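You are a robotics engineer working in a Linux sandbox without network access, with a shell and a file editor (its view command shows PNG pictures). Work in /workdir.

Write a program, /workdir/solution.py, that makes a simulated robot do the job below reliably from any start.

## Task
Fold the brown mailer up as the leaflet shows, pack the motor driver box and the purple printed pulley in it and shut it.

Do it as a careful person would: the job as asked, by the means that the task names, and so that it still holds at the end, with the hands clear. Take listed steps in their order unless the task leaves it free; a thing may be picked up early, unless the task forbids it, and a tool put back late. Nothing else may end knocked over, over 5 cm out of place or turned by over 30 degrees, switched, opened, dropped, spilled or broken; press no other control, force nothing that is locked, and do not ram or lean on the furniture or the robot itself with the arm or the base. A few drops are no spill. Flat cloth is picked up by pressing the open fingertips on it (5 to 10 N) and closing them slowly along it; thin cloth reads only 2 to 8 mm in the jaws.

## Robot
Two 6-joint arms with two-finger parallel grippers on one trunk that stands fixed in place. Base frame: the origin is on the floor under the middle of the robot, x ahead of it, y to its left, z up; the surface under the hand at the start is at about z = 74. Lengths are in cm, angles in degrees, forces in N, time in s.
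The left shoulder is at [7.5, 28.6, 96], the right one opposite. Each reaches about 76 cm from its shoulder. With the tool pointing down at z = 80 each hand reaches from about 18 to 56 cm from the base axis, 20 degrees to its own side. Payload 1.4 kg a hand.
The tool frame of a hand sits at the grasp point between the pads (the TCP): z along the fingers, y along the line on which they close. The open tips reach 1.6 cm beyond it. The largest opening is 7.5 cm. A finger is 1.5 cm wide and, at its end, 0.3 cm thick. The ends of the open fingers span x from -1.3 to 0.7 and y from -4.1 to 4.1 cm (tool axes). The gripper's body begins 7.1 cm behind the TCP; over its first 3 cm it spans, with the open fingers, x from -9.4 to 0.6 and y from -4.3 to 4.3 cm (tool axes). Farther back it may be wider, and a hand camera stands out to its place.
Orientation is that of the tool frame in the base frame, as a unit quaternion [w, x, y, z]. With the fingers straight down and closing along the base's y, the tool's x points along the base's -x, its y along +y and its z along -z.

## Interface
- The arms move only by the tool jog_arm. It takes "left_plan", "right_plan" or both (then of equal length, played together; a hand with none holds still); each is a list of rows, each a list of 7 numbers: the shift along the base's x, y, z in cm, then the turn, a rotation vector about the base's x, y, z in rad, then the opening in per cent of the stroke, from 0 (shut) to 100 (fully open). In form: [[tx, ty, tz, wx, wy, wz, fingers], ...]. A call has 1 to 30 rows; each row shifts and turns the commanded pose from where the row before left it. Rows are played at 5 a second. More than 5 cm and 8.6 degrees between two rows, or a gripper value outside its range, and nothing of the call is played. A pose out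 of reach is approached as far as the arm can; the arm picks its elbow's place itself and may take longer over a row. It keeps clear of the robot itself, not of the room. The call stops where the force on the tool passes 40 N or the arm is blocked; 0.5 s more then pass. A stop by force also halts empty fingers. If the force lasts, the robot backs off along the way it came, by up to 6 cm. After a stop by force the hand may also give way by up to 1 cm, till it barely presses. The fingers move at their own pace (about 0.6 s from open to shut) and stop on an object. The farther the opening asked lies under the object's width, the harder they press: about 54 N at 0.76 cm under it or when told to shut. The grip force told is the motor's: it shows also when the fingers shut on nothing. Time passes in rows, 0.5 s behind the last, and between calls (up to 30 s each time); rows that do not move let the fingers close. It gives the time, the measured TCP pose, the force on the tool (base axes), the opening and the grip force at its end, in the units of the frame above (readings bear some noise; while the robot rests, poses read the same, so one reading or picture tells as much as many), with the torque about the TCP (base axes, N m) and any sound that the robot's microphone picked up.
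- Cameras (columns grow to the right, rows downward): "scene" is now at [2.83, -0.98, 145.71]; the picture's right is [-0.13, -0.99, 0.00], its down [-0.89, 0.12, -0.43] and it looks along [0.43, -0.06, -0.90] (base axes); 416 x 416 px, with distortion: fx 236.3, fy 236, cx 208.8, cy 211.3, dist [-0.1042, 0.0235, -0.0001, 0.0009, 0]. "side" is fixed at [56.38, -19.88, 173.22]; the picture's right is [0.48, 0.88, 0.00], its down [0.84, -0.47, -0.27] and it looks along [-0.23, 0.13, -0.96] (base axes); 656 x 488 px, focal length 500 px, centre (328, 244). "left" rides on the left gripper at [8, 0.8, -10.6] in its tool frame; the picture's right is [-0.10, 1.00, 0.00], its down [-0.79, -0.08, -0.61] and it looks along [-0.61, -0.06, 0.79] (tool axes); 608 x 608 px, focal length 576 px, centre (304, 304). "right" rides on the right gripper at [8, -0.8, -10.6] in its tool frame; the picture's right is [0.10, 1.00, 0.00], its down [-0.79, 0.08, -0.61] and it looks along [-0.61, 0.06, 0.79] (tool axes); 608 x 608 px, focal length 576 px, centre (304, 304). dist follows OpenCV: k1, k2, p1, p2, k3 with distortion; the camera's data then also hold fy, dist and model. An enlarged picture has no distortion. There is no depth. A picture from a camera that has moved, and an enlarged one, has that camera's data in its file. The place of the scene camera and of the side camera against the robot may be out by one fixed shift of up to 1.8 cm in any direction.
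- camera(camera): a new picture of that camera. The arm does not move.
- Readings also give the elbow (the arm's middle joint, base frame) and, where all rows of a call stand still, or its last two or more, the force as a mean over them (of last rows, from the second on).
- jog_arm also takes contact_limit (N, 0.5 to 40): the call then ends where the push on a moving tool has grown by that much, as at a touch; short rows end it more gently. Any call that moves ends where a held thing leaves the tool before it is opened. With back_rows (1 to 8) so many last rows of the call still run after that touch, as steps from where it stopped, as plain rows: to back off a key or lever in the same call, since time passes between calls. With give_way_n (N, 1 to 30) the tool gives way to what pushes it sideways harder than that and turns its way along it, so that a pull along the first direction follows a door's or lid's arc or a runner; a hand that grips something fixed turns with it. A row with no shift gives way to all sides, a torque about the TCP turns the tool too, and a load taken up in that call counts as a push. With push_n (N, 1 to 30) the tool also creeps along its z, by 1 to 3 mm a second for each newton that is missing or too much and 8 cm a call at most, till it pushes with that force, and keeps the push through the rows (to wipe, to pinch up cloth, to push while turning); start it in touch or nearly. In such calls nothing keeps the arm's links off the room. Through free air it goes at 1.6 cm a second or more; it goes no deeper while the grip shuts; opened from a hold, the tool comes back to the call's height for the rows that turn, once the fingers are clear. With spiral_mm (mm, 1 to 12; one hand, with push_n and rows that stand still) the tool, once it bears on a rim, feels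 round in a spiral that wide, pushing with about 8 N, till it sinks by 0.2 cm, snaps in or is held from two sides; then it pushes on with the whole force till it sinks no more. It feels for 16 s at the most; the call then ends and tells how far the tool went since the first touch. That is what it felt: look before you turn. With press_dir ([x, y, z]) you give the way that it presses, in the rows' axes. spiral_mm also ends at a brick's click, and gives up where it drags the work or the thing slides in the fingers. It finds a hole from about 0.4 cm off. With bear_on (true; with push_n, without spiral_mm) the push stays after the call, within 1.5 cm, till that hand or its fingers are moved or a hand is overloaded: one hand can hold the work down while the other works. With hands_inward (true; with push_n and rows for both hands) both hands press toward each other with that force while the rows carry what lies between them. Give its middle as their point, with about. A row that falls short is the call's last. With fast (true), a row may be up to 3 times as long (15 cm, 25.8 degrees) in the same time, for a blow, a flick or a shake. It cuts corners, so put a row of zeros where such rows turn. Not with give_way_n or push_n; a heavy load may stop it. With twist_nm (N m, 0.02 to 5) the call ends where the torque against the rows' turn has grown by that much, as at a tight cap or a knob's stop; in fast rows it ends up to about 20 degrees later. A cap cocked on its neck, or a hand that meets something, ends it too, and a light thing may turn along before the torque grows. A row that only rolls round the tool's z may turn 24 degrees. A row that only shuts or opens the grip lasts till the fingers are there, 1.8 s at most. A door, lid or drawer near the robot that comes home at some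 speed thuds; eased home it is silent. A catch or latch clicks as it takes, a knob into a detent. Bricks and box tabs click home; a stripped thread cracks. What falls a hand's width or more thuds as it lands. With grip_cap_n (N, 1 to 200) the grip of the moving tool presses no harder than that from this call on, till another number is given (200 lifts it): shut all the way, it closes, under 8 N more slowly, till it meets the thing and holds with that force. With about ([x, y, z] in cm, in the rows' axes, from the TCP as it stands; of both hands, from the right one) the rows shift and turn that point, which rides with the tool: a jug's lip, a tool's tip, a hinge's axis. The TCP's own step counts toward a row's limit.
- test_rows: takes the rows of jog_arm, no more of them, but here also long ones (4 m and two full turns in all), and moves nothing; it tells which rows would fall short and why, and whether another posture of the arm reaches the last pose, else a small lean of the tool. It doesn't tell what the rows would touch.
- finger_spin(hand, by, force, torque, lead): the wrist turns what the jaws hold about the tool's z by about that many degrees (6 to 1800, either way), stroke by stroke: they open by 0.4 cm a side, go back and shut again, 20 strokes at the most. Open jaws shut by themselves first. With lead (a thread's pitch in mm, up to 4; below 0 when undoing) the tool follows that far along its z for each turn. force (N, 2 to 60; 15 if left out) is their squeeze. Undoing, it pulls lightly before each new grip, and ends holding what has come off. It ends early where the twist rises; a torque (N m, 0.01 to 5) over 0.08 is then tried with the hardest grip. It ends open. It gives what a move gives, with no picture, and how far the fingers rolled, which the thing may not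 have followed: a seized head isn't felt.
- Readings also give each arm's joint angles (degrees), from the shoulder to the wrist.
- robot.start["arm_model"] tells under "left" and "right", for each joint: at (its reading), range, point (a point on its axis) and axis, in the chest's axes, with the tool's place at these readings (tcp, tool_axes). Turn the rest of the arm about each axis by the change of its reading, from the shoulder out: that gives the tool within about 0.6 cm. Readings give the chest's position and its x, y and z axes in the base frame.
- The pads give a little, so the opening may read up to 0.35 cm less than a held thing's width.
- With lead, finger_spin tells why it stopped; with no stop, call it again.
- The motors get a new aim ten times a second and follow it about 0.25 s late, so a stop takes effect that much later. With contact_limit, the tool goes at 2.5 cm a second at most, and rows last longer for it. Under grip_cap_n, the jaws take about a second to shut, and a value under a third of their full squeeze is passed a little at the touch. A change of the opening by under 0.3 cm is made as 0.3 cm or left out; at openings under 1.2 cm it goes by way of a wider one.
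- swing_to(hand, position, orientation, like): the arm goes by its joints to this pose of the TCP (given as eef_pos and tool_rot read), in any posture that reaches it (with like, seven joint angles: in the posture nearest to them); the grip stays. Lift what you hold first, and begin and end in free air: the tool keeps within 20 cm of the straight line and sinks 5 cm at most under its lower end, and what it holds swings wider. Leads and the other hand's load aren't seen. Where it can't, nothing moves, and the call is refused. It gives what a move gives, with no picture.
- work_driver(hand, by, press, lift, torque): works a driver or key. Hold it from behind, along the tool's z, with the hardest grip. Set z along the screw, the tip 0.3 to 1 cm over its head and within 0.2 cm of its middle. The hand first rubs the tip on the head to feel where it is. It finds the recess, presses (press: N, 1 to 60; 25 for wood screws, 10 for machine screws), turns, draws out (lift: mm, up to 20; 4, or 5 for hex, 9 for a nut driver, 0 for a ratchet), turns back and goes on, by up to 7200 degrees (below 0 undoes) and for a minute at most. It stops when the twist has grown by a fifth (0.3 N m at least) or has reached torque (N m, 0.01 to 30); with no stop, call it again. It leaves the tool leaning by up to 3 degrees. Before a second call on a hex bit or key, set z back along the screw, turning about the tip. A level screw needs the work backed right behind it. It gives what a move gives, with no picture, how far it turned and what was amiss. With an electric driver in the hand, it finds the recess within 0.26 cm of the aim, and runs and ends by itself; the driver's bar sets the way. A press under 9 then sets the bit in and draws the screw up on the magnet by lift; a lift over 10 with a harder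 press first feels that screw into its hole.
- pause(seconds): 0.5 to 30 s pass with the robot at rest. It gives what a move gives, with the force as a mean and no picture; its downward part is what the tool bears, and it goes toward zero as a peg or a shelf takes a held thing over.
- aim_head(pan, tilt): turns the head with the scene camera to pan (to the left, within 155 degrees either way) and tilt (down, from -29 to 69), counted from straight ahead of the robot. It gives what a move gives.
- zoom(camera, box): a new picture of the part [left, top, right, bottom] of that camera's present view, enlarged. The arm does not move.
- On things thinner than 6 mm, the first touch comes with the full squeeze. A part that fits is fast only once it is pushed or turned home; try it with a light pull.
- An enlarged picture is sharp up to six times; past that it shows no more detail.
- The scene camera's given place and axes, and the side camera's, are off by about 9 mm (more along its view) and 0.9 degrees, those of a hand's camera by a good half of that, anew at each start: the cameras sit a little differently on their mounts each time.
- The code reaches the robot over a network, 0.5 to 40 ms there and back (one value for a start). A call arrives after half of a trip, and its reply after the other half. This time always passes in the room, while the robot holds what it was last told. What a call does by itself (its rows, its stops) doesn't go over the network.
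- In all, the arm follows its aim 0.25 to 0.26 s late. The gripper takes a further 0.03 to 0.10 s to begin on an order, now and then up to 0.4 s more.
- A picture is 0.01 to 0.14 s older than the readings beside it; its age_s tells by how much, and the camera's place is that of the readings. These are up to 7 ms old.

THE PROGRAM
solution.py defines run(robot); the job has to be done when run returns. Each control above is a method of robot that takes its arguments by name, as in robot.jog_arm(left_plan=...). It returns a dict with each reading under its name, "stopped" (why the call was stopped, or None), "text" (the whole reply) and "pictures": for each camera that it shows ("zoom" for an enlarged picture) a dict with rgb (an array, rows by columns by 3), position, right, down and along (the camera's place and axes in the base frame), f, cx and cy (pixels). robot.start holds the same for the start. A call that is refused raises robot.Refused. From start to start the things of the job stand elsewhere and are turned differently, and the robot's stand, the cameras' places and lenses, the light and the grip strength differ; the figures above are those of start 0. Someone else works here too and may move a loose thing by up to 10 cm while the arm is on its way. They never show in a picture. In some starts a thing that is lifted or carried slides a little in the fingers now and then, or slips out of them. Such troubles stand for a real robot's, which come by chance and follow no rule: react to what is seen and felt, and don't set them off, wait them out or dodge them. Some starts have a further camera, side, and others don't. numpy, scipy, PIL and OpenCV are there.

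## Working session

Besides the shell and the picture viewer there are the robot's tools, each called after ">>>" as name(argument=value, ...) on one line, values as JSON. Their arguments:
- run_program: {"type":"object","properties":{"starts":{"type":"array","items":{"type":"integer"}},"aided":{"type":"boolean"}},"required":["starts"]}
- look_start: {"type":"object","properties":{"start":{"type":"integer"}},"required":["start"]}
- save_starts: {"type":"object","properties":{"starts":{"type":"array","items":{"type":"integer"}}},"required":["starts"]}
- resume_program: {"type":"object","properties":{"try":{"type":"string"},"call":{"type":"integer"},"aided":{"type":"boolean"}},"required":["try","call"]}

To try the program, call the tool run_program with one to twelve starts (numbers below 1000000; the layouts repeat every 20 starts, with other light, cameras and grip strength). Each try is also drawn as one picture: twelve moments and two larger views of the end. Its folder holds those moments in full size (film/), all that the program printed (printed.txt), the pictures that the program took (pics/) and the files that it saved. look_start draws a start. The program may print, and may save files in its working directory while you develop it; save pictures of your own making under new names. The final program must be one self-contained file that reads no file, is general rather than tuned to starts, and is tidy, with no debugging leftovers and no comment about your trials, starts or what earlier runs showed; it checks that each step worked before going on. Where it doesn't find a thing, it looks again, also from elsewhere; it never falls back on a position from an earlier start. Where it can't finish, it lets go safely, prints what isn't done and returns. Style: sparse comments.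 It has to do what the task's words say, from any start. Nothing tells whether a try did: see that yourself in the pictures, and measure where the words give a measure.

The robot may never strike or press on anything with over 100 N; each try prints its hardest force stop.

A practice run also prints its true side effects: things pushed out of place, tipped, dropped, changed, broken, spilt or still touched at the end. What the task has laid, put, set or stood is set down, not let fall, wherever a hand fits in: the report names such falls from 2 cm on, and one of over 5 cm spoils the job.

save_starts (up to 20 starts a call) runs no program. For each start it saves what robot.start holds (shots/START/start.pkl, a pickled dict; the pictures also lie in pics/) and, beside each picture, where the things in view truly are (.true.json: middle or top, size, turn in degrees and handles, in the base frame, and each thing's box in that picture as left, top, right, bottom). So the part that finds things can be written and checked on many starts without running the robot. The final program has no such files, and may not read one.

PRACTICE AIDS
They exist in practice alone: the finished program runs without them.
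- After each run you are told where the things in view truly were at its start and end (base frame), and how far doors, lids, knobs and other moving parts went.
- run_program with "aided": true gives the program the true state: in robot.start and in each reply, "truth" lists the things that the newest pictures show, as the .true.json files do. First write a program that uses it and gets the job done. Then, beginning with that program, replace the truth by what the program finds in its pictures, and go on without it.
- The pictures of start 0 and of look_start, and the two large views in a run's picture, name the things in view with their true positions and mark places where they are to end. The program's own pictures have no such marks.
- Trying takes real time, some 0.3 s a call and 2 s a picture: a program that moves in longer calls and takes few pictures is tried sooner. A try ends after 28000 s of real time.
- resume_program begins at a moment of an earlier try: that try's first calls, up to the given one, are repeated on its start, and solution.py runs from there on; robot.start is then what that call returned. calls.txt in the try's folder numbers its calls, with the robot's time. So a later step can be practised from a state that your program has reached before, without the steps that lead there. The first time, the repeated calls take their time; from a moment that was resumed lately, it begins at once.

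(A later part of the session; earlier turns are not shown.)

>>> run_program(starts=[7])

```text
start 7: the program ran to its end; ended at 0 s after 6 calls; force stops 0; side effects: none; picture: runs/002_start7/film.png
truly, at the start (base frame, cm): brown mailer middle [36.4, 7.1, 74.1], turned -90.0 degrees; motor driver box middle [51.8, 38.2, 74.9], turned -108.0 degrees; brown mailer inside top [36.8, 7.1, 74.3], turned -90.0 degrees; purple printed pulley middle [47.6, -22.8, 74.8], turned -163.0 degrees; teal t-shirt middle [61.9, -42.0, 77.5], its own corners (two of the hem, then the upper outer ends) [[53.8, -41.6, 74.2], [61.4, -39.7, 74.1], [63.5, -51.9, 74.1], [55.8, -34.7, 74.3]], the middle of its top edge [71.1, -47.3, 74.2], 17% lying open; napkin middle [59.6, 53.8, 76.2], its own corners [[49.9, 55.8, 75.0], [54.1, 45.5, 74.1], [56.6, 46.9, 74.1], [70.3, 63.3, 74.1]], 23% lying open; brown mailer left inner wall middle [36.4, 25.9, 74.1], turned to 0.0 degrees (shut 90.0, open 0.0); brown mailer left wall top middle [36.4, 22.7, 74.1], turned to 0.0 degrees (shut 90.0, open 0.0); brown mailer right inner wall middle [36.4, -11.7, 74.1], turned to 0.0 degrees (shut 90.0, open 0.0); brown mailer left outer wall middle [36.4, 19.4, 74.1], turned to -0.0 degrees (shut 90.0, open 0.0); brown mailer right wall top middle [36.4, -8.5, 74.1], turned to 0.0 degrees (shut 90.0, open 0.0); brown mailer left front ear middle [28.2, 18.5, 74.1], turned to -0.0 degrees (shut 90.0, open 0.0)
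truly, at the end (base frame, cm): brown mailer middle [36.4, 7.1, 74.1], turned -90.0 degrees; motor driver box middle [51.8, 38.2, 74.9], turned -108.0 degrees; brown mailer inside top [36.8, 7.1, 74.3], turned -90.0 degrees; purple printed pulley middle [47.6, -22.8, 74.8], turned -163.0 degrees; teal t-shirt middle [61.9, -42.0, 77.5], its own corners (two of the hem, then the upper outer ends) [[53.8, -41.6, 74.2], [61.4, -39.7, 74.1], [63.5, -51.9, 74.1], [55.8, -34.7, 74.3]], the middle of its top edge [71.1, -47.3, 74.2], 17% lying open; napkin middle [59.6, 53.8, 76.2], its own corners [[49.9, 55.8, 75.0], [54.1, 45.5, 74.1], [56.6, 46.9, 74.1], [70.3, 63.3, 74.1]], 23% lying open; brown mailer left inner wall middle [36.4, 25.9, 74.1], turned to 0.0 degrees (shut 90.0, open 0.0); brown mailer left wall top middle [36.4, 22.7, 74.1], turned to 0.0 degrees (shut 90.0, open 0.0); brown mailer right inner wall middle [36.4, -11.7, 74.1], turned to 0.0 degrees (shut 90.0, open 0.0); brown mailer left outer wall middle [36.4, 19.4, 74.1], turned to -0.0 degrees (shut 90.0, open 0.0); brown mailer right wall top middle [36.4, -8.5, 74.1], turned to 0.0 degrees (shut 90.0, open 0.0); brown mailer left front ear middle [28.2, 18.5, 74.1], turned to -0.0 degrees (shut 90.0, open 0.0)
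truly, parts that move: brown mailer left inner wall turns from 90 (shut) to 0 (open) degrees: 0 at the start, 0 to 0 on the way, 0 at the end; brown mailer left wall top turns from 90 (shut) to 0 (open) degrees: 0 at the start, 0 to 0 on the way, 0 at the end; brown mailer right inner wall turns from 90 (shut) to 0 (open) degrees: 0 at the start, 0 to 0 on the way, 0 at the end; brown mailer left outer wall turns from 90 (shut) to 0 (open) degrees: -0 at the start, -0 to -0 on the way, -0 at the end; brown mailer right wall top turns from 90 (shut) to 0 (open) degrees: 0 at the start, 0 to 0 on the way, 0 at the end; brown mailer left front ear turns from 90 (shut) to 0 (open) degrees: -0 at the start, -0 to -0 on the way, -0 at the end
2.70 times; it has an f, cx and cy of its own
{'position': array([  4.49,   0.73, 147.19]), 'right': array([ 0.079 , -0.9969,  0.    ]), 'down': array([-0.807 , -0.064 , -0.5871]), 'along': array([ 0.5853,  0.0464, -0.8095]), 'f': 606.8, 'cx': 247.3, 'cy': 127.4, 'age_s': 0.094} (416, 416, 3)
```

```bash
cd /workdir; ls -R runs | head -50; cat runs/002_start7/calls.txt; python3 - <<'E'
from PIL import Image
import glob
fs=sorted(glob.glob('runs/002_start7/pics/*zoom*.png'))
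W=Image.new('RGB',(624*3,624*2))
for i,f in enumerate(fs):
    W.paste(Image.open(f).resize((624,624),Image.LANCZOS),(624*(i%3),624*(i//3)))
W.save('v/a.png')
E
```

```text
runs:
002_start7

runs/002_start7:
calls.txt
film
film.png
pics
printed.txt
solution.py

runs/002_start7/film:
00_0s.png
01_0s.png
02_0s.png
03_0s.png
04_0s.png
05_0s.png
06_0s.png
07_0s.png
08_0s.png
09_0s.png
10_0s.png
11_0s.png

runs/002_start7/pics:
000_left.json
000_left.png
000_right.json
000_right.png
000_scene.json
000_scene.png
000_side.json
000_side.png
001_zoom.json
001_zoom.png
002_zoom.json
002_zoom.png
003_zoom.json
003_zoom.png
004_zoom.json
004_zoom.png
005_zoom.json
005_zoom.png
006_zoom.json
006_zoom.png
1 0.1 s zoom
2 0.1 s zoom
3 0.1 s zoom
4 0.1 s zoom
5 0.1 s zoom
6 0.1 s zoom
```

View /workdir/v/a.png

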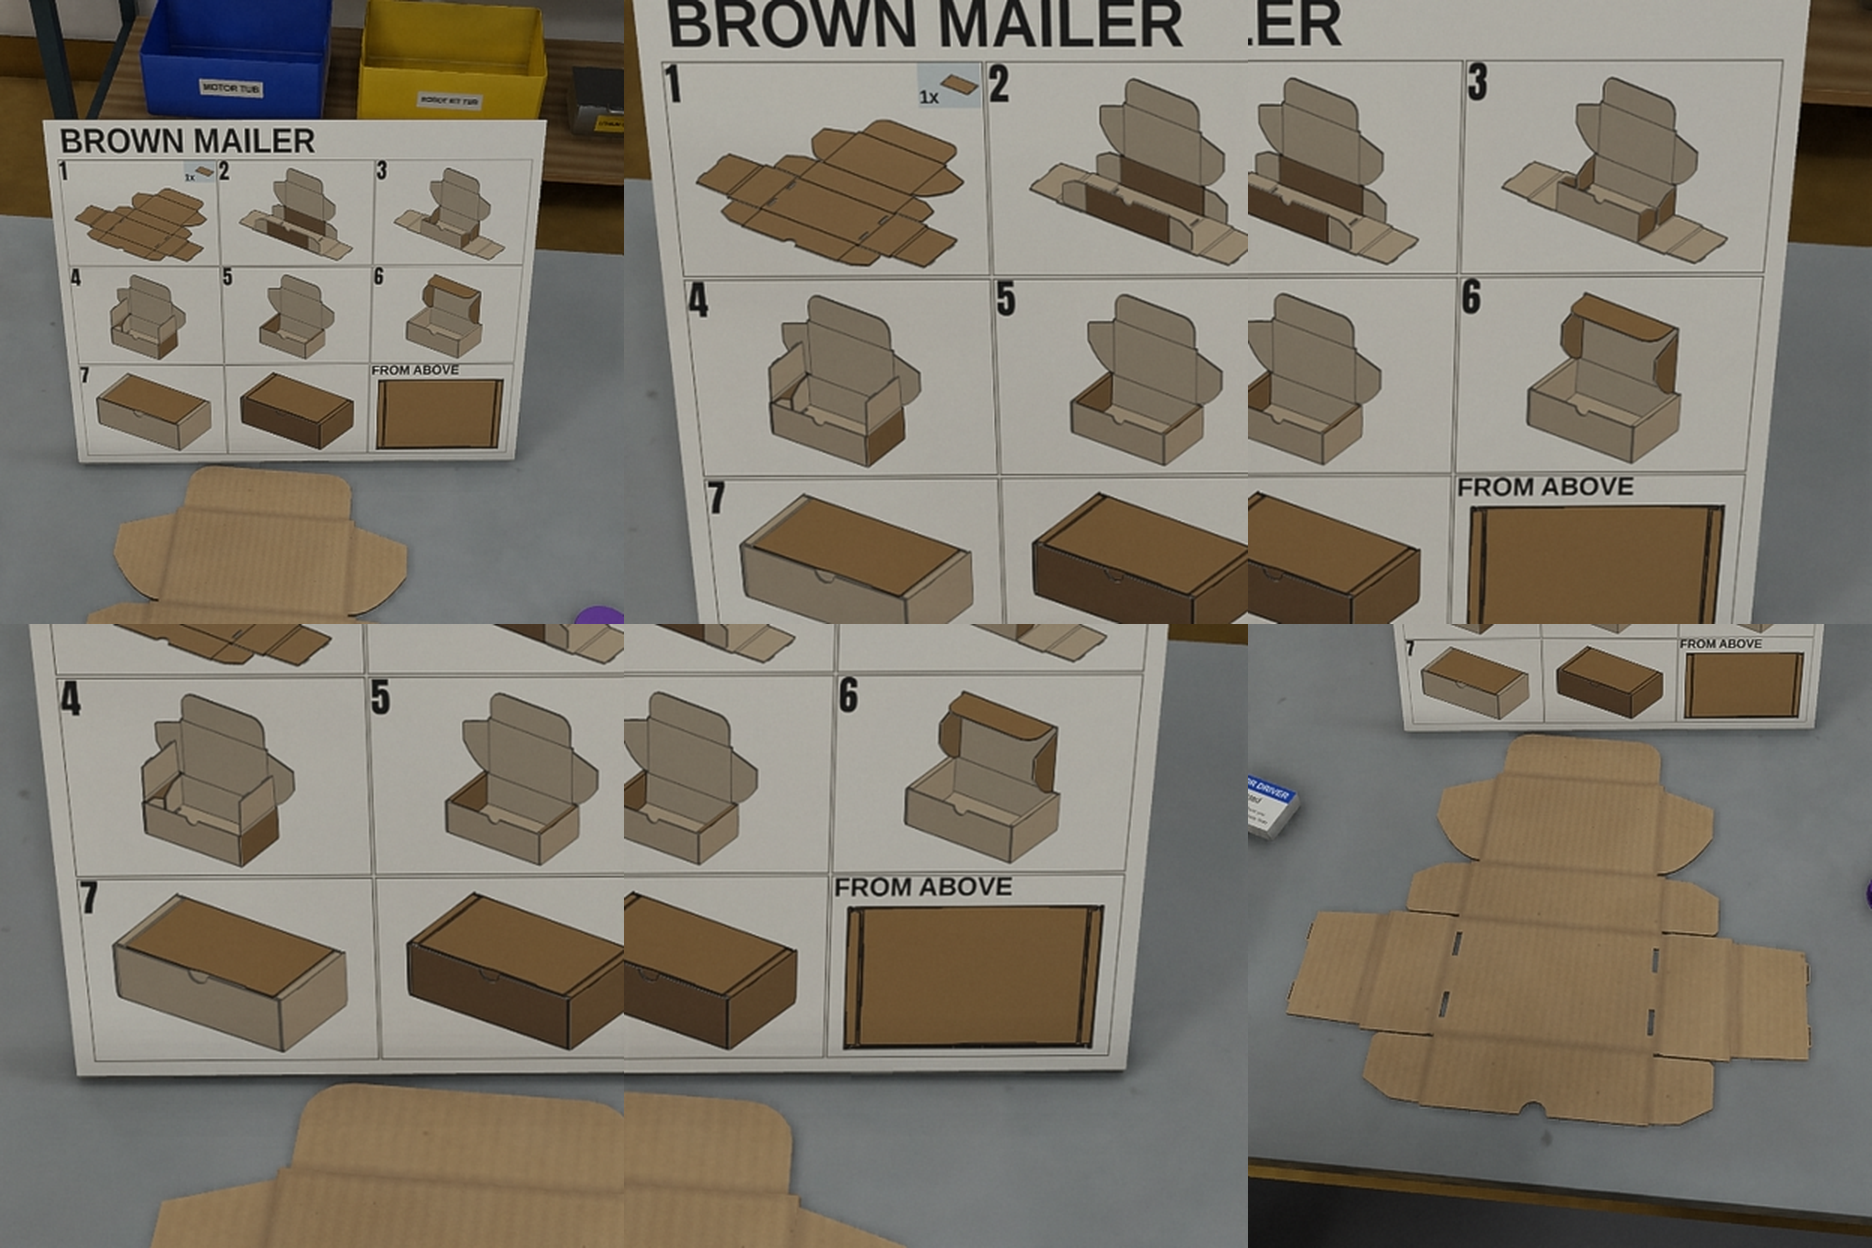

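View /workdir/runs/002_start7/film.png

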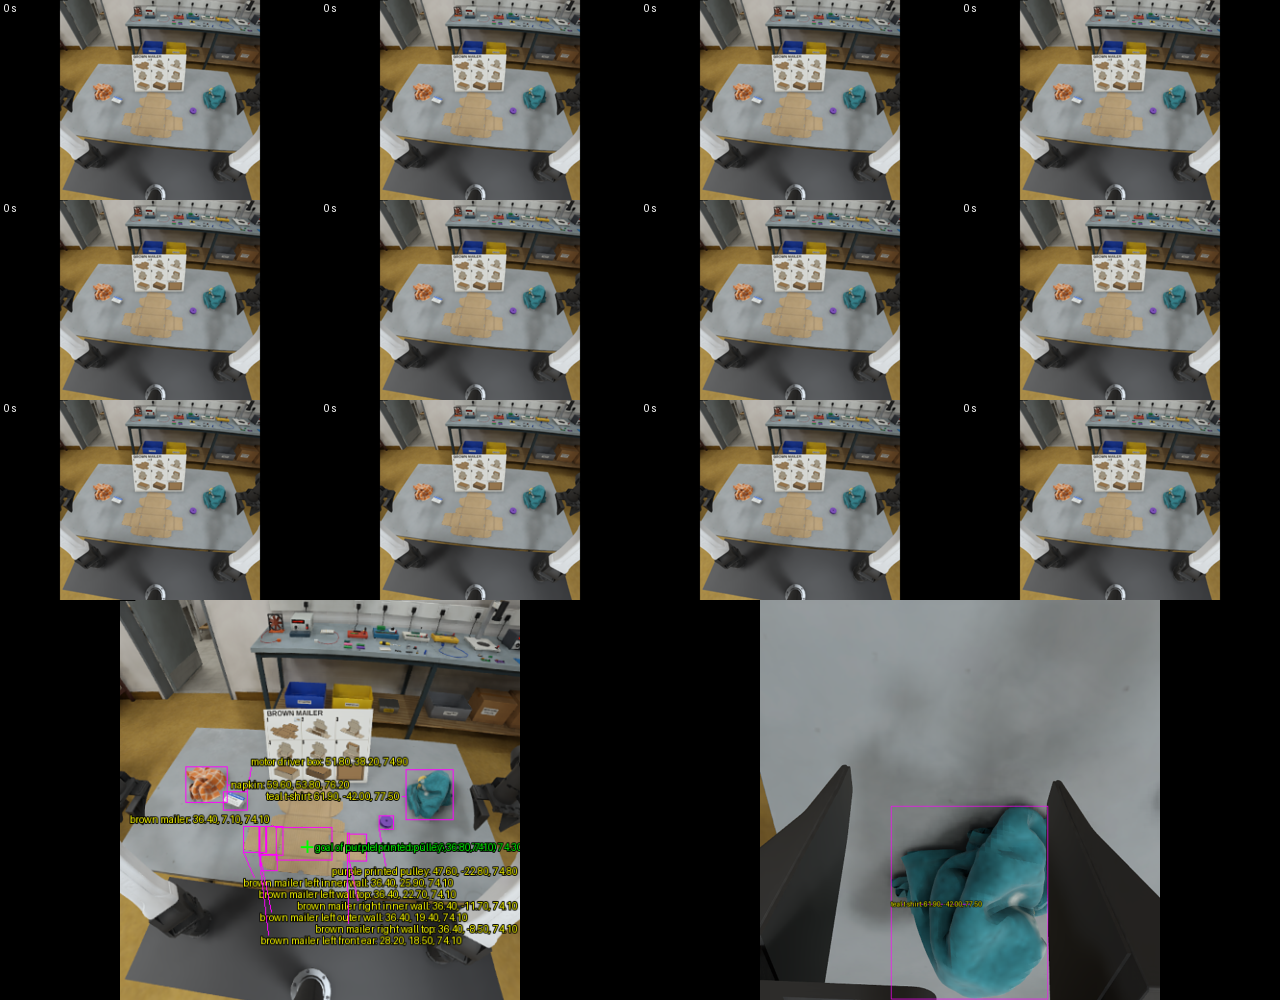

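```bash
cd /workdir; cat > solution.py <<'E'
import numpy as np, os, sys, time
def run(robot):
    print(os.getcwd(), sys.version, [m for m in dir(robot) if not m.startswith('_')])
    print(os.path.exists('/workdir/solution.py'))
    t=time.time()
    r=robot.jog_arm(left_plan=[[0,-3,0,0,0,0,100]]*10)
    print(time.time()-t)
    print(r['text']); print({k:v for k,v in r.items() if k not in('text','pictures','truth')}); print(list(r['pictures']))
    print(r.get('truth'))
    for i in range(3):
        t=time.time()
        r=robot.jog_arm(left_plan=[[0,0,0,0,0,0,100]]*2)
        print(time.time()-t,r['clock'],r['left_eef_pos'],r['left_tool_rot'],r['left_force'])
    for d in [0.1]*8+[-0.1]*8:
        r=robot.jog_arm(left_plan=[[0,0,d,0,0,0,100]])
        print(d,r['clock'],r['left_eef_pos'],r['left_tool_rot'],r['left_force'])
    for d in [0.2]*8+[-0.2]*8:
        r=robot.jog_arm(left_plan=[[0,d,0,0,0,0,100]])
        print(d,r['clock'],r['left_eef_pos'],r['left_tool_rot'],r['left_force'])
    r=robot.test_rows(left_plan=[[0,0,-20,0,0,0,100],[0,0,0,1.2,0,0,100],[0,0,0,0,0,2.2,100]])
    print(r)
    t=time.time()
    r=robot.camera(camera='left'); print(time.time()-t,r['text'],list(r))
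E
```

```text
(no output)
```

>>> run_program(starts=[7], aided=true)

```text
start 7: the program ran to its end; ended at 28 s after 38 calls; force stops 0; side effects: none; picture: runs/003_start7/film.png
truly, at the start (base frame, cm): brown mailer middle [36.4, 7.1, 74.1], turned -90.0 degrees; motor driver box middle [51.8, 38.2, 74.9], turned -108.0 degrees; brown mailer inside top [36.8, 7.1, 74.3], turned -90.0 degrees; purple printed pulley middle [47.6, -22.8, 74.8], turned -163.0 degrees; teal t-shirt middle [61.9, -42.0, 77.5], its own corners (two of the hem, then the upper outer ends) [[53.8, -41.6, 74.2], [61.4, -39.7, 74.1], [63.5, -51.9, 74.1], [55.8, -34.7, 74.3]], the middle of its top edge [71.1, -47.3, 74.2], 17% lying open; napkin middle [59.6, 53.8, 76.2], its own corners [[49.9, 55.8, 75.0], [54.1, 45.5, 74.1], [56.6, 46.9, 74.1], [70.3, 63.3, 74.1]], 23% lying open; brown mailer left inner wall middle [36.4, 25.9, 74.1], turned to 0.0 degrees (shut 90.0, open 0.0); brown mailer left wall top middle [36.4, 22.7, 74.1], turned to 0.0 degrees (shut 90.0, open 0.0); brown mailer right inner wall middle [36.4, -11.7, 74.1], turned to 0.0 degrees (shut 90.0, open 0.0); brown mailer left outer wall middle [36.4, 19.4, 74.1], turned to -0.0 degrees (shut 90.0, open 0.0); brown mailer right wall top middle [36.4, -8.5, 74.1], turned to 0.0 degrees (shut 90.0, open 0.0); brown mailer left front ear middle [28.2, 18.5, 74.1], turned to -0.0 degrees (shut 90.0, open 0.0)
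truly, at the end (base frame, cm): brown mailer middle [36.4, 7.1, 74.1], turned -90.0 degrees; motor driver box middle [51.8, 38.2, 74.9], turned -108.0 degrees; brown mailer inside top [36.8, 7.1, 74.3], turned -90.0 degrees; purple printed pulley middle [47.6, -22.8, 74.8], turned -163.0 degrees; brown mailer left inner wall middle [36.4, 25.9, 74.1], turned to 0.0 degrees (shut 90.0, open 0.0); brown mailer left front ear middle [28.2, 18.5, 74.1], turned to -0.0 degrees (shut 90.0, open 0.0); brown mailer left wall top middle [36.4, 22.7, 74.1], turned to 0.0 degrees (shut 90.0, open 0.0); brown mailer left outer wall middle [36.4, 19.4, 74.1], turned to -0.0 degrees (shut 90.0, open 0.0); brown mailer left back ear middle [44.6, 18.5, 74.1], turned to 0.0 degrees (shut 90.0, open 0.0); brown mailer front wall middle [28.0, 7.1, 74.1], turned to 0.0 degrees (shut 90.0, open 0.0); teal t-shirt middle [61.9, -42.0, 77.5], its own corners (two of the hem, then the upper outer ends) [[53.8, -41.6, 74.2], [61.4, -39.7, 74.1], [63.5, -51.9, 74.1], [55.8, -34.7, 74.3]], the middle of its top edge [71.1, -47.3, 74.2], 17% lying open; brown mailer back wall middle [44.7, 7.1, 74.1], turned to -0.0 degrees (shut 90.0, open 0.0); brown mailer left lid wing middle [53.0, 17.4, 74.1], turned to 0.0 degrees (shut 90.0, open 0.0); brown mailer right front ear middle [28.1, -4.3, 74.1], turned to -0.0 degrees (shut 90.0, open 0.0); brown mailer lid middle [52.9, 7.1, 74.1], turned to -0.0 degrees (shut 90.0, open 0.0); brown mailer right outer wall middle [36.4, -5.2, 74.1], turned to -0.0 degrees (shut 90.0, open 0.0)
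truly, parts that move: brown mailer left inner wall turns from 90 (shut) to 0 (open) degrees: 0 at the start, 0 to 0 on the way, 0 at the end; brown mailer left wall top turns from 90 (shut) to 0 (open) degrees: 0 at the start, 0 to 0 on the way, 0 at the end; brown mailer right inner wall turns from 90 (shut) to 0 (open) degrees: 0 at the start, 0 to 0 on the way, 0 at the end; brown mailer left outer wall turns from 90 (shut) to 0 (open) degrees: -0 at the start, -0 to -0 on the way, -0 at the end; brown mailer right wall top turns from 90 (shut) to 0 (open) degrees: 0 at the start, 0 to 0 on the way, 0 at the end; brown mailer left front ear turns from 90 (shut) to 0 (open) degrees: -0 at the start, -0 to -0 on the way, -0 at the end; brown mailer left back ear turns from 90 (shut) to 0 (open) degrees: 0 at the start, 0 to 0 on the way, 0 at the end; brown mailer front wall turns from 90 (shut) to 0 (open) degrees: 0 at the start, 0 to 0 on the way, 0 at the end
36.4, 25.9, 74.1], 'handles': [[36.4, 28.0, 74.1]], 'moves': 'turns', 'axis': [1.0, 0.0, 0.0], 'pivot': [36.4, 23.0, 74.1], 'now': 0.0, 'shut_open': [90.0, 0.0]}, {'name': 'brown mailer left front ear', 'centre': [28.2, 18.5, 74.1], 'handles': [[28.5, 20.3, 74.1]], 'moves': 'turns', 'axis': [1.0, 0.0, 0.0], 'pivot': [27.9, 16.1, 74.1], 'now': -0.0, 'shut_open': [90.0, 0.0]}, {'name': 'brown mailer left wall top', 'centre': [36.4, 22.7, 74.1], 'moves': 'turns', 'axis': [1.0, 0.0, 0.0], 'pivot': [36.4, 22.3, 74.1], 'now': 0.0, 'shut_open': [90.0, 0.0]}, {'name': 'brown mailer left outer wall', 'centre': [36.4, 19.4, 74.1], 'moves': 'turns', 'axis': [1.0, 0.0, 0.0], 'pivot': [36.4, 16.4, 74.1], 'now': -0.0, 'shut_open': [90.0, 0.0]}, {'name': 'brown mailer left back ear', 'centre': [44.6, 18.5, 74.1], 'handles':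 [[44.2, 20.3, 74.1]], 'moves': 'turns', 'axis': [1.0, 0.0, 0.0], 'pivot': [44.8, 16.1, 74.1], 'now': 0.0, 'shut_open': [90.0, 0.0]}, {'name': 'brown mailer front wall', 'centre': [28.0, 7.1, 74.1], 'moves': 'turns', 'axis': [0.0, 1.0, 0.0], 'pivot': [31.0, 7.1, 74.1], 'now': 0.0, 'shut_open': [90.0, 0.0]}, {'name': 'teal t-shirt', 'centre': [61.9, -42.0, 77.5], 'corners': [[59.0, -52.0, 74.6], [72.1, -48.4, 74.8], [65.7, -33.5, 75.0], [51.0, -35.3, 74.4]], 'top_z': 86.8, 'own_corners': [[53.8, -41.6, 74.2], [61.4, -39.7, 74.1], [63.5, -51.9, 74.1], [55.8, -34.7, 74.3]], 'lies_open': 0.17, 'neck': [71.1, -47.3, 74.2]}, {'name': 'brown mailer back wall', 'centre': [44.7, 7.1, 74.1], 'moves': 'turns', 'axis': [0.0, -1.0, 0.0], 'pivot': [41.8, 7.1, 74.1], 'now': -0.0, 'shut_open': [90.0, 0.0]}, {'name': 'brown mailer left lid wing', 'centre': [53.0, 17.4, 74.1], 'handles': [[54.1, 19.5, 74.1]], 'moves': 'turns', 'axis': [1.0, 0.0, 0.0], 'pivot': [52.8, 15.3, 74.1], 'now': 0.0, 'shut_open': [90.0, 0.0]}, {'name': 'brown mailer right front ear', 'centre': [28.1, -4.3, 74.1], 'handles': [[28.5, -6.1, 74.1]], 'moves': 'turns', 'axis': [-1.0, 0.0, 0.0], 'pivot': [27.9, -1.9, 74.1], 'now': -0.0, 'shut_open': [90.0, 0.0]}, {'name': 'brown mailer lid', 'centre': [52.9, 7.1, 74.1], 'moves': 'turns', 'axis': [0.0, -1.0, 0.0], 'pivot': [47.7, 7.1, 74.1], 'now': -0.0, 'shut_open': [90.0, 0.0]}, {'name': 'brown mailer right outer wall', 'centre': [36.4, -5.2, 74.1], 'moves': 'turns', 'axis': [-1.0, 0.0, 0.0], 'pivot': [36.4, -2.2, 74.1], 'now': -0.0, 'shut_open': [90.0, 0.0]}], 'pictures': {}}
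0.6462087631225586 taken ['stopped', 'text', 'taken', 'truth', 'pictures']
```

```bash
cd /workdir; cut -c1-330 runs/003_start7/printed.txt; ls runs/003_start7 runs/003_start7/pics | head -30
```

```text
/workdir/runs/003_start7 3.13.15 (main, Aug  5 2026, 12:25:43) [GCC 15.3.0] ['Refused', 'start']
True
1.8983778953552246
clock: 2.6
left_eef_pos: [28.26, 26.97, 95.17]
left_tool_rot: [-0.003, 0.0, 1.0, 0.002]
left_force: [0.9, 0.6, -0.4]
left_torque: [-0.09, 0.05, -0.05]
left_width: 7.5
left_grip_force: 0.1
left_joint angles: [6.6, 0.1, 0.0, 111.1, 69.3, 90.2, 6.6]
left_elbow: [7.99, 29.81, 122.4]
right_eef_pos: [36.1, -47.42, 95.03]
right_tool_rot: [0.002, 0.001, 1.0, -0.009]
right_force: [0.5, 0.4, 0.3]
right_torque: [0.02, 0.02, -0.01]
right_width: 7.5
right_grip_force: 0.1
right_joint angles: [-26.5, 25.0, 0.0, 80.6, 73.7, 90.8, -26.4]
right_elbow: [17.8, -35.9, 119.89]
left joints allow a turn about the tool's z of: [130.0, -120.0]
chest position: [-0.02, -0.01, 96.0]
chest axes: [[1.0, 0.0, 0.0], [0.0, 1.0, 0.0], [0.0, 0.0, 1.0]]
head pan, tilt: [4.5, 54.0]
{'stopped': None, 'clock': 2.6, 'left_eef_pos': [28.26, 26.97, 95.17], 'left_tool_rot': [-0.003, 0.0, 1.0, 0.002], 'left_force': [0.9, 0.6, -0.4], 'left_torque': [-0.09, 0.05, -0.05], 'left_width': 7.5, 'left_grip_force': 0.1, 'left_joint angles': [6.6, 0.1, 0.0, 111.1, 69.3, 90.2, 6.6], 'left_elbow': [7.99, 29.81, 122.4], 'righ
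[]
[{'name': 'brown mailer', 'centre': [36.4, 7.1, 74.1], 'size': [18.6, 10.8, 0.3], 'yaw': -90.0, 'tilt': 0, 'foot_top_z': [74.0, 74.3]}, {'name': 'motor driver box', 'centre': [51.8, 38.2, 74.9], 'size': [8.0, 4.8, 1.8], 'yaw': -108.0, 'tilt': 0, 'foot_top_z': [74.0, 75.8]}, {'name': 'brown mailer inside', 'top': [36.8, 7.1, 74.3
0.65511155128479 3.5 [28.25, 26.98, 95.17] [-0.003, 0.0, 1.0, 0.002] [-0.2, -0.5, -0.3]
0.6567635536193848 4.4 [28.25, 26.98, 95.17] [-0.003, 0.0, 1.0, 0.003] [0.8, 0.4, -0.2]
0.6701297760009766 5.3 [28.25, 26.98, 95.17] [-0.003, 0.0, 1.0, 0.003] [-0.4, 0.8, 0.6]
0.1 6.0 [28.25, 27.05, 95.2] [-0.004, -0.002, 1.0, 0.002] [2.0, -1.7, -0.2]
0.1 6.8 [28.28, 27.02, 95.38] [-0.004, -0.002, 1.0, 0.002] [-1.2, 0.0, -3.1]
0.1 7.5 [28.31, 26.87, 95.49] [-0.003, -0.001, 1.0, 0.002] [-1.4, 1.7, -1.3]
0.1 8.2 [28.33, 26.88, 95.48] [-0.003, -0.001, 1.0, 0.003] [0.0, 0.8, -1.2]
0.1 8.9 [28.39, 26.85, 95.73] [-0.003, -0.001, 1.0, 0.003] [-5.0, 1.2, -3.3]
0.1 9.6 [28.4, 26.87, 95.75] [-0.003, -0.001, 1.0, 0.003] [-0.5, 0.5, 0.1]
0.1 10.4 [28.41, 26.88, 95.94] [-0.003, -0.001, 1.0, 0.003] [-1.5, 0.2, -0.5]
0.1 11.1 [28.43, 26.89, 95.93] [-0.002, -0.001, 1.0, 0.003] [-0.6, -0.3, -1.7]
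-0.1 11.8 [28.45, 26.88, 95.93] [-0.002, -0.001, 1.0, 0.003] [2.4, -0.8, -0.4]
-0.1 12.5 [28.45, 26.88, 95.92] [-0.002, -0.001, 1.0, 0.003] [0.2, 0.6, -0.4]
-0.1 13.2 [28.47, 26.88, 95.85] [-0.002, -0.001, 1.0, 0.003] [0.9, -0.3, 0.9]
-0.1 14.0 [28.46, 26.88, 95.81] [-0.002, -0.001, 1.0, 0.003] [0.8, 0.1, 0.7]
-0.1 14.7 [28.44, 26.9, 95.74] [-0.002, -0.001, 1.0, 0.003] [2.7, 0.0, 3.0]
-0.1 15.4 [28.42, 26.95, 95.64] [-0.002, -0.002, 1.0, 0.003] [0.7, 0.1, 1.2]
-0.1 16.1 [28.35, 26.92, 95.52] [-0.003, -0.001, 1.0, 0.003] [0.3, 0.6, 1.2]
-0.1 16.8 [28.41, 27.02, 95.44] [-0.002, -0.003, 1.0, 0.003] [3.2, -2.1, 1.8]
0.2 17.6 [28.43, 27.01, 95.4] [-0.002, -0.002, 1.0, 0.003] [0.4, -1.1, 0.4]
0.2 18.3 [28.35, 27.2, 95.33] [-0.003, -0.002, 1.0, 0.003] [1.6, -0.6, 0.7]
0.2 19.0 [28.35, 27.37, 95.33] [-0.003, -0.002, 1.0, 0.003] [-0.7, -0.2, -0.1]
0.2 19.7 [28.39, 27.59, 95.33] [-0.003, -0.002, 1.0, 0.003] [0.9, -0.4, 0.2]
0.2 20.4 [28.38, 27.84, 95.28] [-0.003, -0.002, 1.0, 0.003] [-2.8, -0.7, -1.2]
0.2 21.1 [28.42, 28.05, 95.32] [-0.003, -0.002, 1.0, 0.003] [-0.2, 0.1, 0.5]
0.2 21.9 [28.41, 28.29, 95.33] [-0.004, -0.002, 1.0, 0.003] [0.4, -0.4, 0.8]
0.2 22.6 [28.4, 28.44, 95.33] [-0.004, -0.002, 1.0, 0.003] [0.7, -2.3, 0.4]
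-0.2 23.3 [28.43, 28.36, 95.33] [-0.004, -0.001, 1.0, 0.003] [1.2, -0.1, -0.2]
-0.2 24.0 [28.42, 28.24, 95.31] [-0.004, -0.001, 1.0, 0.003] [1.0, 0.6, 0.2]
-0.2 24.8 [28.41, 28.0, 95.32] [-0.004, -0.001, 1.0, 0.003] [0.8, -0.8, -0.3]
-0.2 25.5 [28.37, 27.81, 95.32] [-0.003, 0.0, 1.0, 0.003] [-0.2, 0.4, -0.9]
-0.2 26.2 [28.38, 27.62, 95.32] [-0.003, 0.0, 1.0, 0.003] [0.0, 1.0, -0.9]
-0.2 26.9 [28.35, 27.39, 95.32] [-0.003, 0.0, 1.0, 0.003] [-0.7, 0.1, -0.2]
-0.2 27.6 [28.32, 27.19, 95.32] [-0.003, -0.001, 1.0, 0.003] [-1.4, 2.0, -0.7]
-0.2 28.4 [28.31, 26.97, 95.32] [-0.003, 0.0, 1.0, 0.003] [-0.7, 0.3, 0.1]
{'stopped': None, 'text': 'left hand would fall short: row 3 (row 3: joint 4 at its end (1 is at the shoulder); short by 0.3 cm and 101.0 degrees; another posture of the arm reaches the last pose)', 'left hand would fall short': 'row 3 (row 3: joint 4 at its end (1 is at the shoulder); short by 0.3 cm and 101.0 degrees; another 
0.6462087631225586 taken ['stopped', 'text', 'taken', 'truth', 'pictures']
runs/003_start7:
calls.txt
film
film.png
pics
printed.txt
solution.py

runs/003_start7/pics:
000_left.json
000_left.png
000_right.json
000_right.png
000_scene.json
000_scene.png
000_side.json
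000_side.png
043_left.json
043_left.png
```

```bash
cd /workdir; mkdir -p dev; cat > dev/base.py <<'E'
import numpy as np, cv2, os, json, time
from scipy.spatial.transform import Rotation as Rot
np.set_printoptions(precision=2, suppress=True, linewidth=200)
def A(*a): return np.array(a if len(a)>1 else a[0], float)
def unit(v): v=A(v); return v/np.linalg.norm(v)
def rot(axis, deg): return Rot.from_rotvec(unit(axis)*np.radians(deg)).as_matrix()
def quat(q): return Rot.from_quat([q[1],q[2],q[3],q[0]]).as_matrix()
def rotvec(R): return Rot.from_matrix(R).as_rotvec()
X,Y,Z=np.eye(3)
DOWN=np.diag([-1.,1,-1])
def frame(z,y):
    z=unit(z); y=A(y); y=unit(y-z*(y@z)); return np.c_[np.cross(y,z),y,z]
LOG=[None]
def log(*a):
    if LOG[0] is None: LOG[0]=open('log.txt','a')
    print(*a,file=LOG[0],flush=True)

class Rig:
    def __init__(s,robot):
        s.robot=robot; s.r=robot.start; s.n=0; s.T={}
        s.cmd={h:[s.pos(h),s.ori(h),s.r[h+'_width']/7.5*100] for h in('left','right')}
        s.note(s.r)
    def note(s,r):
        for t in r.get('truth') or []: s.T[t['name'].replace('brown mailer ','')]=dict(t,t=s.r['clock'])
    def pos(s,h): return A(s.r[h+'_eef_pos'])
    def ori(s,h): return quat(s.r[h+'_tool_rot'])
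    def joints(s,h): return np.delete(A(s.r[h+'_joint angles']),2)
    def play(s,paths,**kw):
        n=max(len(p) for p in paths.values())
        for i in range(0,n,30):
            args={}
            for h,path in paths.items():
                rows=[]
                for k in range(i,min(n,i+30)):
                    p,R,g=path[min(k,len(path)-1)]
                    c=s.cmd[h]
                    rows.append([*map(float,p-c[0]),*map(float,rotvec(R@c[1].T)),float(np.clip(g,0,100))])
                    s.cmd[h]=[A(p),R,g]
                args[h+'_plan']=rows
            s.r=s.robot.jog_arm(**args,**kw); s.n+=1; s.note(s.r)
            extra=[l for l in s.r['text'].split('\n') if not l.startswith(('clock','left_','right_','chest','head','left joints','right joints'))]
            if extra or s.r['stopped']: log('   !!',s.r['clock'],s.r['stopped'],extra)
            if s.r['stopped']:
                for h in paths: s.cmd[h][:2]=[s.pos(h),s.ori(h)]
                return False
        return True
    def line(s,a,b,n):
        w=rotvec(b[1]@a[1].T)
        return [[a[0]+(b[0]-a[0])*t,Rot.from_rotvec(w*t).as_matrix()@a[1],a[2]+(b[2]-a[2])*t] for t in np.arange(1,n+1)/n]
    def go(s,step=3.0,turn=8.0,rest=0,kw={},**goals):
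        """goals: hand -> list of waypoints (p,R,g), None keeps"""
        goals={h:(w if isinstance(w,list) else [w]) for h,w in goals.items()}
        paths={h:[] for h in goals}; cur={h:s.cmd[h] for h in goals}
        for k in range(max(len(w) for w in goals.values())):
            nxt={}; n=1
            for h,w in goals.items():
                b=w[min(k,len(w)-1)]; b=list(b)+[None]*(3-len(b))
                b=[cur[h][i] if b[i] is None else b[i] for i in range(3)]; b[0]=A(b[0]); nxt[h]=b
                n=max(n,int(np.ceil(np.linalg.norm(b[0]-cur[h][0])/step-1e-6)),int(np.ceil(np.degrees(np.linalg.norm(rotvec(b[1]@cur[h][1].T)))/turn-1e-6)))
            for h in goals: paths[h]+=s.line(cur[h],nxt[h],n)
            cur=nxt
        for h in goals: paths[h]+=[paths[h][-1]]*rest
        return s.play(paths,**kw)
    def st(s,h):
        c=s.cmd[h]
        return f"{h[0]} p{s.pos(h)} e{s.pos(h)-c[0]} r{np.degrees(rotvec(s.ori(h)@c[1].T)).round(1)} F{A(s.r[h+'_force'])} w{s.r[h+'_width']} q{s.joints(h).round(0)}"
    def cam(s,c):
        r=s.robot.camera(camera=c); s.n+=1; s.note(r); return r['pictures'][c]
    def zoom(s,c,box):
        r=s.robot.zoom(camera=c,box=[int(round(b)) for b in box]); s.n+=1; s.note(r); return r['pictures']['zoom']
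def project(pic,P):
    d=np.atleast_2d(P)-pic['position']
    z=d@pic['along']; x=d@pic['right']/z; y=d@pic['down']/z
    if pic.get('dist') is not None:
        k1,k2,p1,p2,k3=pic['dist']; r2=x*x+y*y; g=1+k1*r2+k2*r2**2+k3*r2**3
        x,y=x*g+2*p1*x*y+p2*(r2+2*x*x),y*g+p1*(r2+2*y*y)+2*p2*x*y
    return np.c_[pic['cx']+pic['f']*x,pic['cy']+pic.get('fy',pic['f'])*y]
def save(name,pic,txt=''):
    im=np.ascontiguousarray(pic['rgb'][:,:,::-1]).copy()
    if txt: cv2.putText(im,txt,(4,16),0,0.5,(0,0,255),1,cv2.LINE_AA)
    os.makedirs('s',exist_ok=True); cv2.imwrite('s/'+name+'.png',im)
E
cat > dev/sheet.py <<'E'
import sys,glob,cv2,numpy as np,os
# usage: sheet.py cols size files/globs...
cols,size=int(sys.argv[1]),int(sys.argv[2])
fs=[f for g in sys.argv[3:] for f in sorted(glob.glob(g))]
rows=(len(fs)+cols-1)//cols
W=np.zeros((rows*size,cols*size,3),np.uint8)
for i,f in enumerate(fs):
    im=cv2.imread(f); k=size/max(im.shape[:2]); im=cv2.resize(im,None,fx=k,fy=k,interpolation=cv2.INTER_AREA if k<1 else cv2.INTER_CUBIC)[:size,:size]
    g=float(os.environ.get('G',1))
    if g!=1: im=(255*(im/255)**(1/g)).astype(np.uint8)
    cv2.putText(im,os.path.basename(f)[:-4],(3,im.shape[0]-5),0,0.45,(255,0,0),1,cv2.LINE_AA)
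    W[i//cols*size:i//cols*size+im.shape[0],i%cols*size:i%cols*size+im.shape[1]]=im
cv2.imwrite('/workdir/v/a.png',W); print(len(fs),W.shape)
E
cat > solution.py <<'E'
import sys; sys.path.insert(0,'/workdir/dev')
from base import *
def run(robot):
    g=Rig(robot); sc=robot.start['pictures']['scene']
    P=A(36,5,100)
    def shot(n,half=45,off=-6):
        c=project(sc,g.pos('left')+g.ori('left')@A(-2,0,off))[0]
        save(n,g.zoom('scene',[c[0]-half,c[1]-half,c[0]+half,c[1]+half])); log(n,g.st('left'))
    d=unit(P-sc['position']); up=unit(np.cross(d,Y))
    R=frame(-Y,d)
    if R[2,0]>0: R=frame(-Y,-d)
    log(R)
    g.go(left=(A(36,15,100),DOWN,100))
    g.go(left=(P,R,100)); shot('a_open',55)
    g.go(left=(P,R,0),rest=3); shot('b_shut',55); shot('c_shut',25,-2)
    R2=R@rot(Z,90)
    if R2[2,0]<0: R2=R@rot(Z,-90)
    g.go(left=(P,R2,0)); shot('d_shut',55); shot('e_shut',25,-2)
    g.go(left=(P,R2,100),rest=3); shot('f_open',55); shot('g_open',30,-2)
    save('h',g.cam('left'))
E
```

```text
(no output)
```

>>> run_program(starts=[3])

```text
start 3: the program ran to its end; ended at 13 s after 13 calls; force stops 0; side effects: none; picture: runs/004_start3/film.png
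truly, at the start (base frame, cm): brown mailer middle [30.6, 7.0, 74.1], turned -103.0 degrees; motor driver box middle [47.5, 45.5, 74.9], turned 92.0 degrees; brown mailer inside top [31.0, 6.9, 74.3], turned -103.0 degrees; purple printed pulley middle [45.7, -17.6, 74.8], turned 167.0 degrees; teal t-shirt middle [56.9, -37.0, 77.5], its own corners (two of the hem, then the upper outer ends) [[48.8, -36.6, 74.2], [56.4, -34.7, 74.1], [58.5, -46.9, 74.1], [50.8, -29.7, 74.3]], the middle of its top edge [66.1, -42.3, 74.2], 17% lying open; brown mailer left inner wall middle [34.9, 25.3, 74.1], turned to 0.0 degrees (shut 90.0, open 0.0); brown mailer left front ear middle [25.2, 20.0, 74.1], turned to -0.0 degrees (shut 90.0, open 0.0); brown mailer left wall top middle [34.2, 22.2, 74.1], turned to 0.0 degrees (shut 90.0, open 0.0); napkin middle [54.6, 58.8, 76.2], its own corners [[44.9, 60.8, 75.0], [49.1, 50.5, 74.1], [51.6, 51.9, 74.1], [65.3, 68.3, 74.1]], 23% lying open; brown mailer right inner wall middle [26.2, -11.3, 74.1], turned to 0.0 degrees (shut 90.0, open 0.0); brown mailer left outer wall middle [33.4, 19.0, 74.1], turned to -0.0 degrees (shut 90.0, open 0.0); brown mailer right wall top middle [27.0, -8.1, 74.1], turned to 0.0 degrees (shut 90.0, open 0.0); brown mailer right lid wing middle [44.3, -6.9, 74.1], turned to 0.0 degrees (shut 90.0, open 0.0); brown mailer right back ear middle [36.0, -5.9, 74.1], turned to 0.0 degrees (shut 90.0, open 0.0)
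truly, at the end (base frame, cm): brown mailer middle [30.6, 7.0, 74.1], turned -103.0 degrees; motor driver box middle [47.5, 45.5, 74.9], turned 92.0 degrees; brown mailer inside top [31.0, 6.9, 74.3], turned -103.0 degrees; purple printed pulley middle [45.7, -17.6, 74.8], turned 167.0 degrees; brown mailer back wall middle [38.7, 5.1, 74.1], turned to -0.0 degrees (shut 90.0, open 0.0); teal t-shirt middle [56.9, -37.0, 77.5], its own corners (two of the hem, then the upper outer ends) [[48.8, -36.6, 74.2], [56.4, -34.7, 74.1], [58.5, -46.9, 74.1], [50.8, -29.7, 74.3]], the middle of its top edge [66.1, -42.3, 74.2], 17% lying open; brown mailer lid middle [46.7, 3.2, 74.1], turned to -0.0 degrees (shut 90.0, open 0.0); brown mailer right back ear middle [36.0, -5.9, 74.1], turned to 0.0 degrees (shut 90.0, open 0.0); brown mailer left back ear middle [41.2, 16.2, 74.1], turned to 0.0 degrees (shut 90.0, open 0.0); brown mailer right outer wall middle [27.7, -4.9, 74.1], turned to -0.0 degrees (shut 90.0, open 0.0); brown mailer front wall middle [22.5, 8.9, 74.1], turned to 0.0 degrees (shut 90.0, open 0.0); brown mailer left outer wall middle [33.4, 19.0, 74.1], turned to -0.0 degrees (shut 90.0, open 0.0); brown mailer right lid wing middle [44.3, -6.9, 74.1], turned to 0.0 degrees (shut 90.0, open 0.0); brown mailer left lid wing middle [49.1, 13.3, 74.1], turned to 0.0 degrees (shut 90.0, open 0.0); brown mailer right wall top middle [27.0, -8.1, 74.1], turned to 0.0 degrees (shut 90.0, open 0.0); brown mailer left wall top middle [34.2, 22.2, 74.1], turned to 0.0 degrees (shut 90.0, open 0.0)
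truly, parts that move: brown mailer left inner wall turns from 90 (shut) to 0 (open) degrees: 0 at the start, 0 to 0 on the way, 0 at the end; brown mailer left front ear turns from 90 (shut) to 0 (open) degrees: -0 at the start, -0 to -0 on the way, -0 at the end; brown mailer left wall top turns from 90 (shut) to 0 (open) degrees: 0 at the start, 0 to 0 on the way, 0 at the end; brown mailer right inner wall turns from 90 (shut) to 0 (open) degrees: 0 at the start, 0 to 0 on the way, 0 at the end; brown mailer left outer wall turns from 90 (shut) to 0 (open) degrees: -0 at the start, -0 to -0 on the way, -0 at the end; brown mailer right wall top turns from 90 (shut) to 0 (open) degrees: 0 at the start, 0 to 0 on the way, 0 at the end; brown mailer right lid wing turns from 90 (shut) to 0 (open) degrees: 0 at the start, 0 to 0 on the way, 0 at the end; brown mailer right back ear turns from 90 (shut) to 0 (open) degrees: 0 at the start, 0 to 0 on the way, 0 at the end
```

```bash
cd /workdir; cat runs/004_start3/log.txt; G=1.6 python3 dev/sheet.py 4 416 'runs/004_start3/s/*'
```

```text
[[-0.82  0.57 -0.  ]
 [ 0.    0.   -1.  ]
 [-0.57 -0.82 -0.  ]]
a_open l p[ 36.21   5.21 100.02] e[0.21 0.21 0.02] r[ 0.1 -0.6  0.7] F[0.5 0.6 2.1] w7.5 q[ 14.  18. 133. -60.  14.  54.]
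b_shut l p[36.12  5.14 99.92] e[ 0.12  0.14 -0.08] r[-0.1 -0.1  0.5] F[0.  0.1 0.7] w0.0 q[ 14.  18. 133. -62.  14.  56.]
c_shut l p[36.12  5.14 99.92] e[ 0.12  0.14 -0.08] r[-0.1 -0.1  0.5] F[0.  0.1 0.7] w0.0 q[ 14.  18. 133. -62.  14.  56.]
   !! 10.6 None ['left hand out of reach, approached as far as the arm can: row 10 (row 10: joint 6 at its end (1 is at the shoulder); short by 0.2 cm and 5.0 degrees)']
d_shut l p[36.1  5.2 99.7] e[ 0.1  0.2 -0.3] r[  2.2 -19.1  -0.8] F[ 0.5 -1.1 -0.8] w0.0 q[ 14.  25. 134. -60.  13. 117.]
e_shut l p[36.1  5.2 99.7] e[ 0.1  0.2 -0.3] r[  2.2 -19.1  -0.8] F[ 0.5 -1.1 -0.8] w0.0 q[ 14.  25. 134. -60.  13. 117.]
f_open l p[36.14  5.2  99.94] e[ 0.14  0.2  -0.06] r[  1.8 -19.6  -0.6] F[-0.2  0.  -0.8] w7.5 q[ 14.  25. 134. -62.  13. 118.]
g_open l p[36.14  5.2  99.94] e[ 0.14  0.2  -0.06] r[  1.8 -19.6  -0.6] F[-0.2  0.  -0.8] w7.5 q[ 14.  25. 134. -62.  13. 118.]
8 (832, 1664, 3)
```

View /workdir/v/a.png

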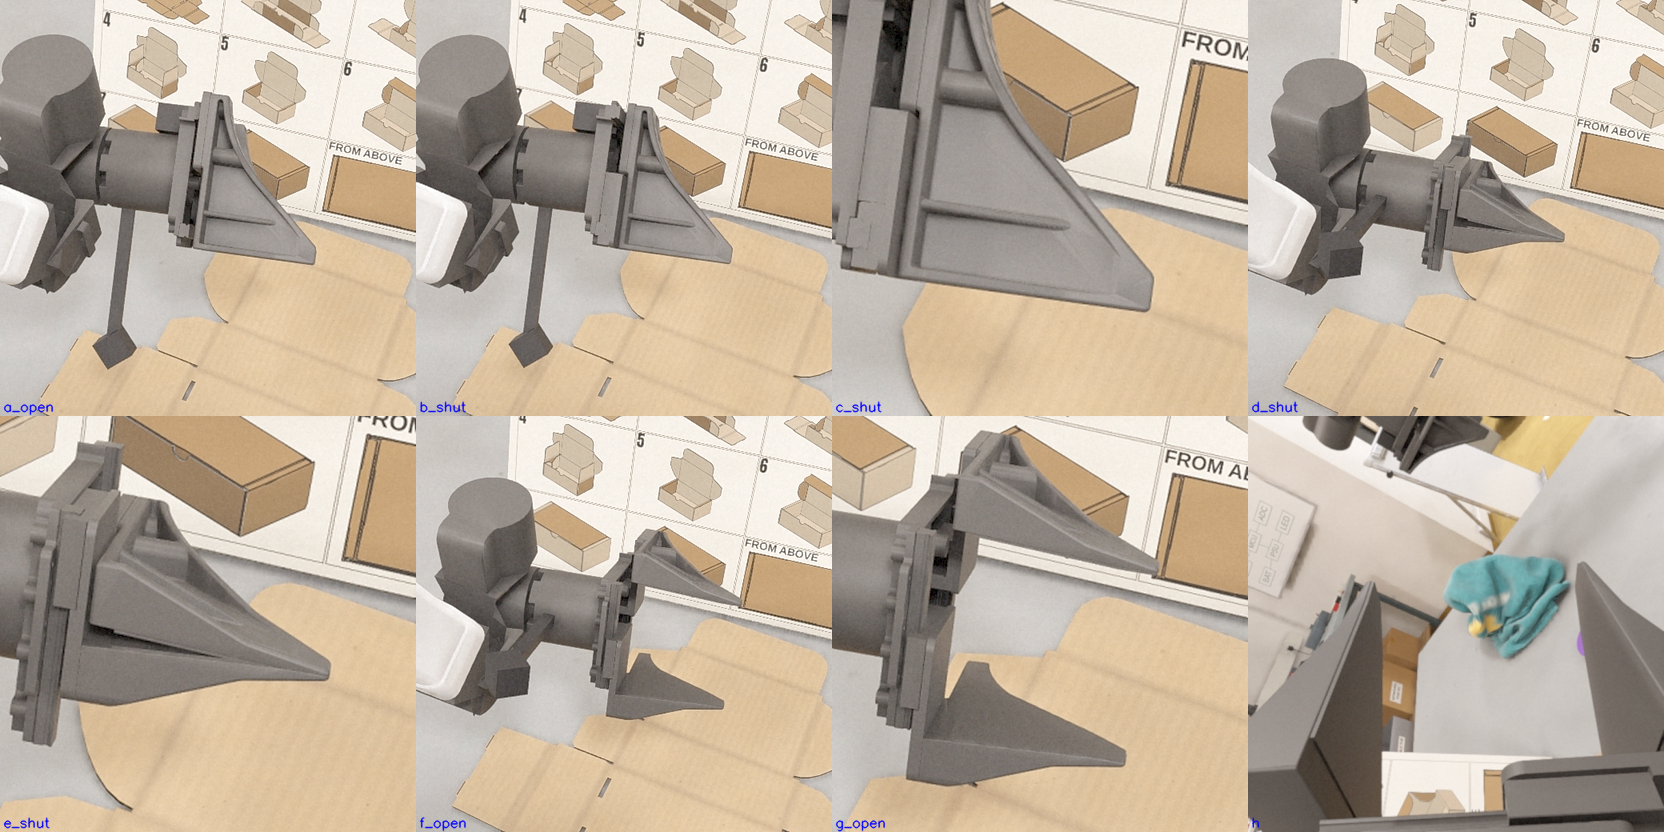

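```bash
cd /workdir; cat > solution.py <<'E'
import sys; sys.path.insert(0,'/workdir/dev')
from base import *
import pickle
def run(robot):
    g=Rig(robot); sc=robot.start['pictures']['scene']
    P=A(36,5,100); D={}
    def shot(n,half=45,off=-6):
        c=project(sc,g.pos('left')+g.ori('left')@A(-2,0,off))[0]
        pic=g.zoom('scene',[c[0]-half,c[1]-half,c[0]+half,c[1]+half]); save(n,pic); log(n,g.st('left'))
        D[n]=(pic,g.pos('left'),g.ori('left'))
    d=unit(P-sc['position'])
    R=frame(-Y,d)
    if R[2,0]>0: R=frame(-Y,-d)
    g.go(left=(A(36,15,100),DOWN,0))
    g.go(left=(P,R,0)); shot('a',60,-9); shot('b',28,-3.5)
    g.go(left=(P,R@rot(Z,-90),0)); shot('c',60,-9); shot('d',28,-3.5)
    g.go(left=(P,None,100),rest=3); shot('e',30,-3.5)
    g.go(left=(P,None,20),rest=3); shot('f',28,-3.5)
    pickle.dump(D,open('D.pkl','wb'))
    # low look at the card's edge
    g.go(left=(A(36,35,90),frame(A(0,-1,-.3),X),100))
    log(g.st('left'))
    g.go(left=(A(36,35,90),frame(A(0,-1,-1.2),X),100))
    g.go(left=(A(36,33,79),None,100)); log(g.st('left'))
    save('g',g.cam('left')); save('h',g.zoom('left',[150,50,450,350]))
E
```

```text
(no output)
```

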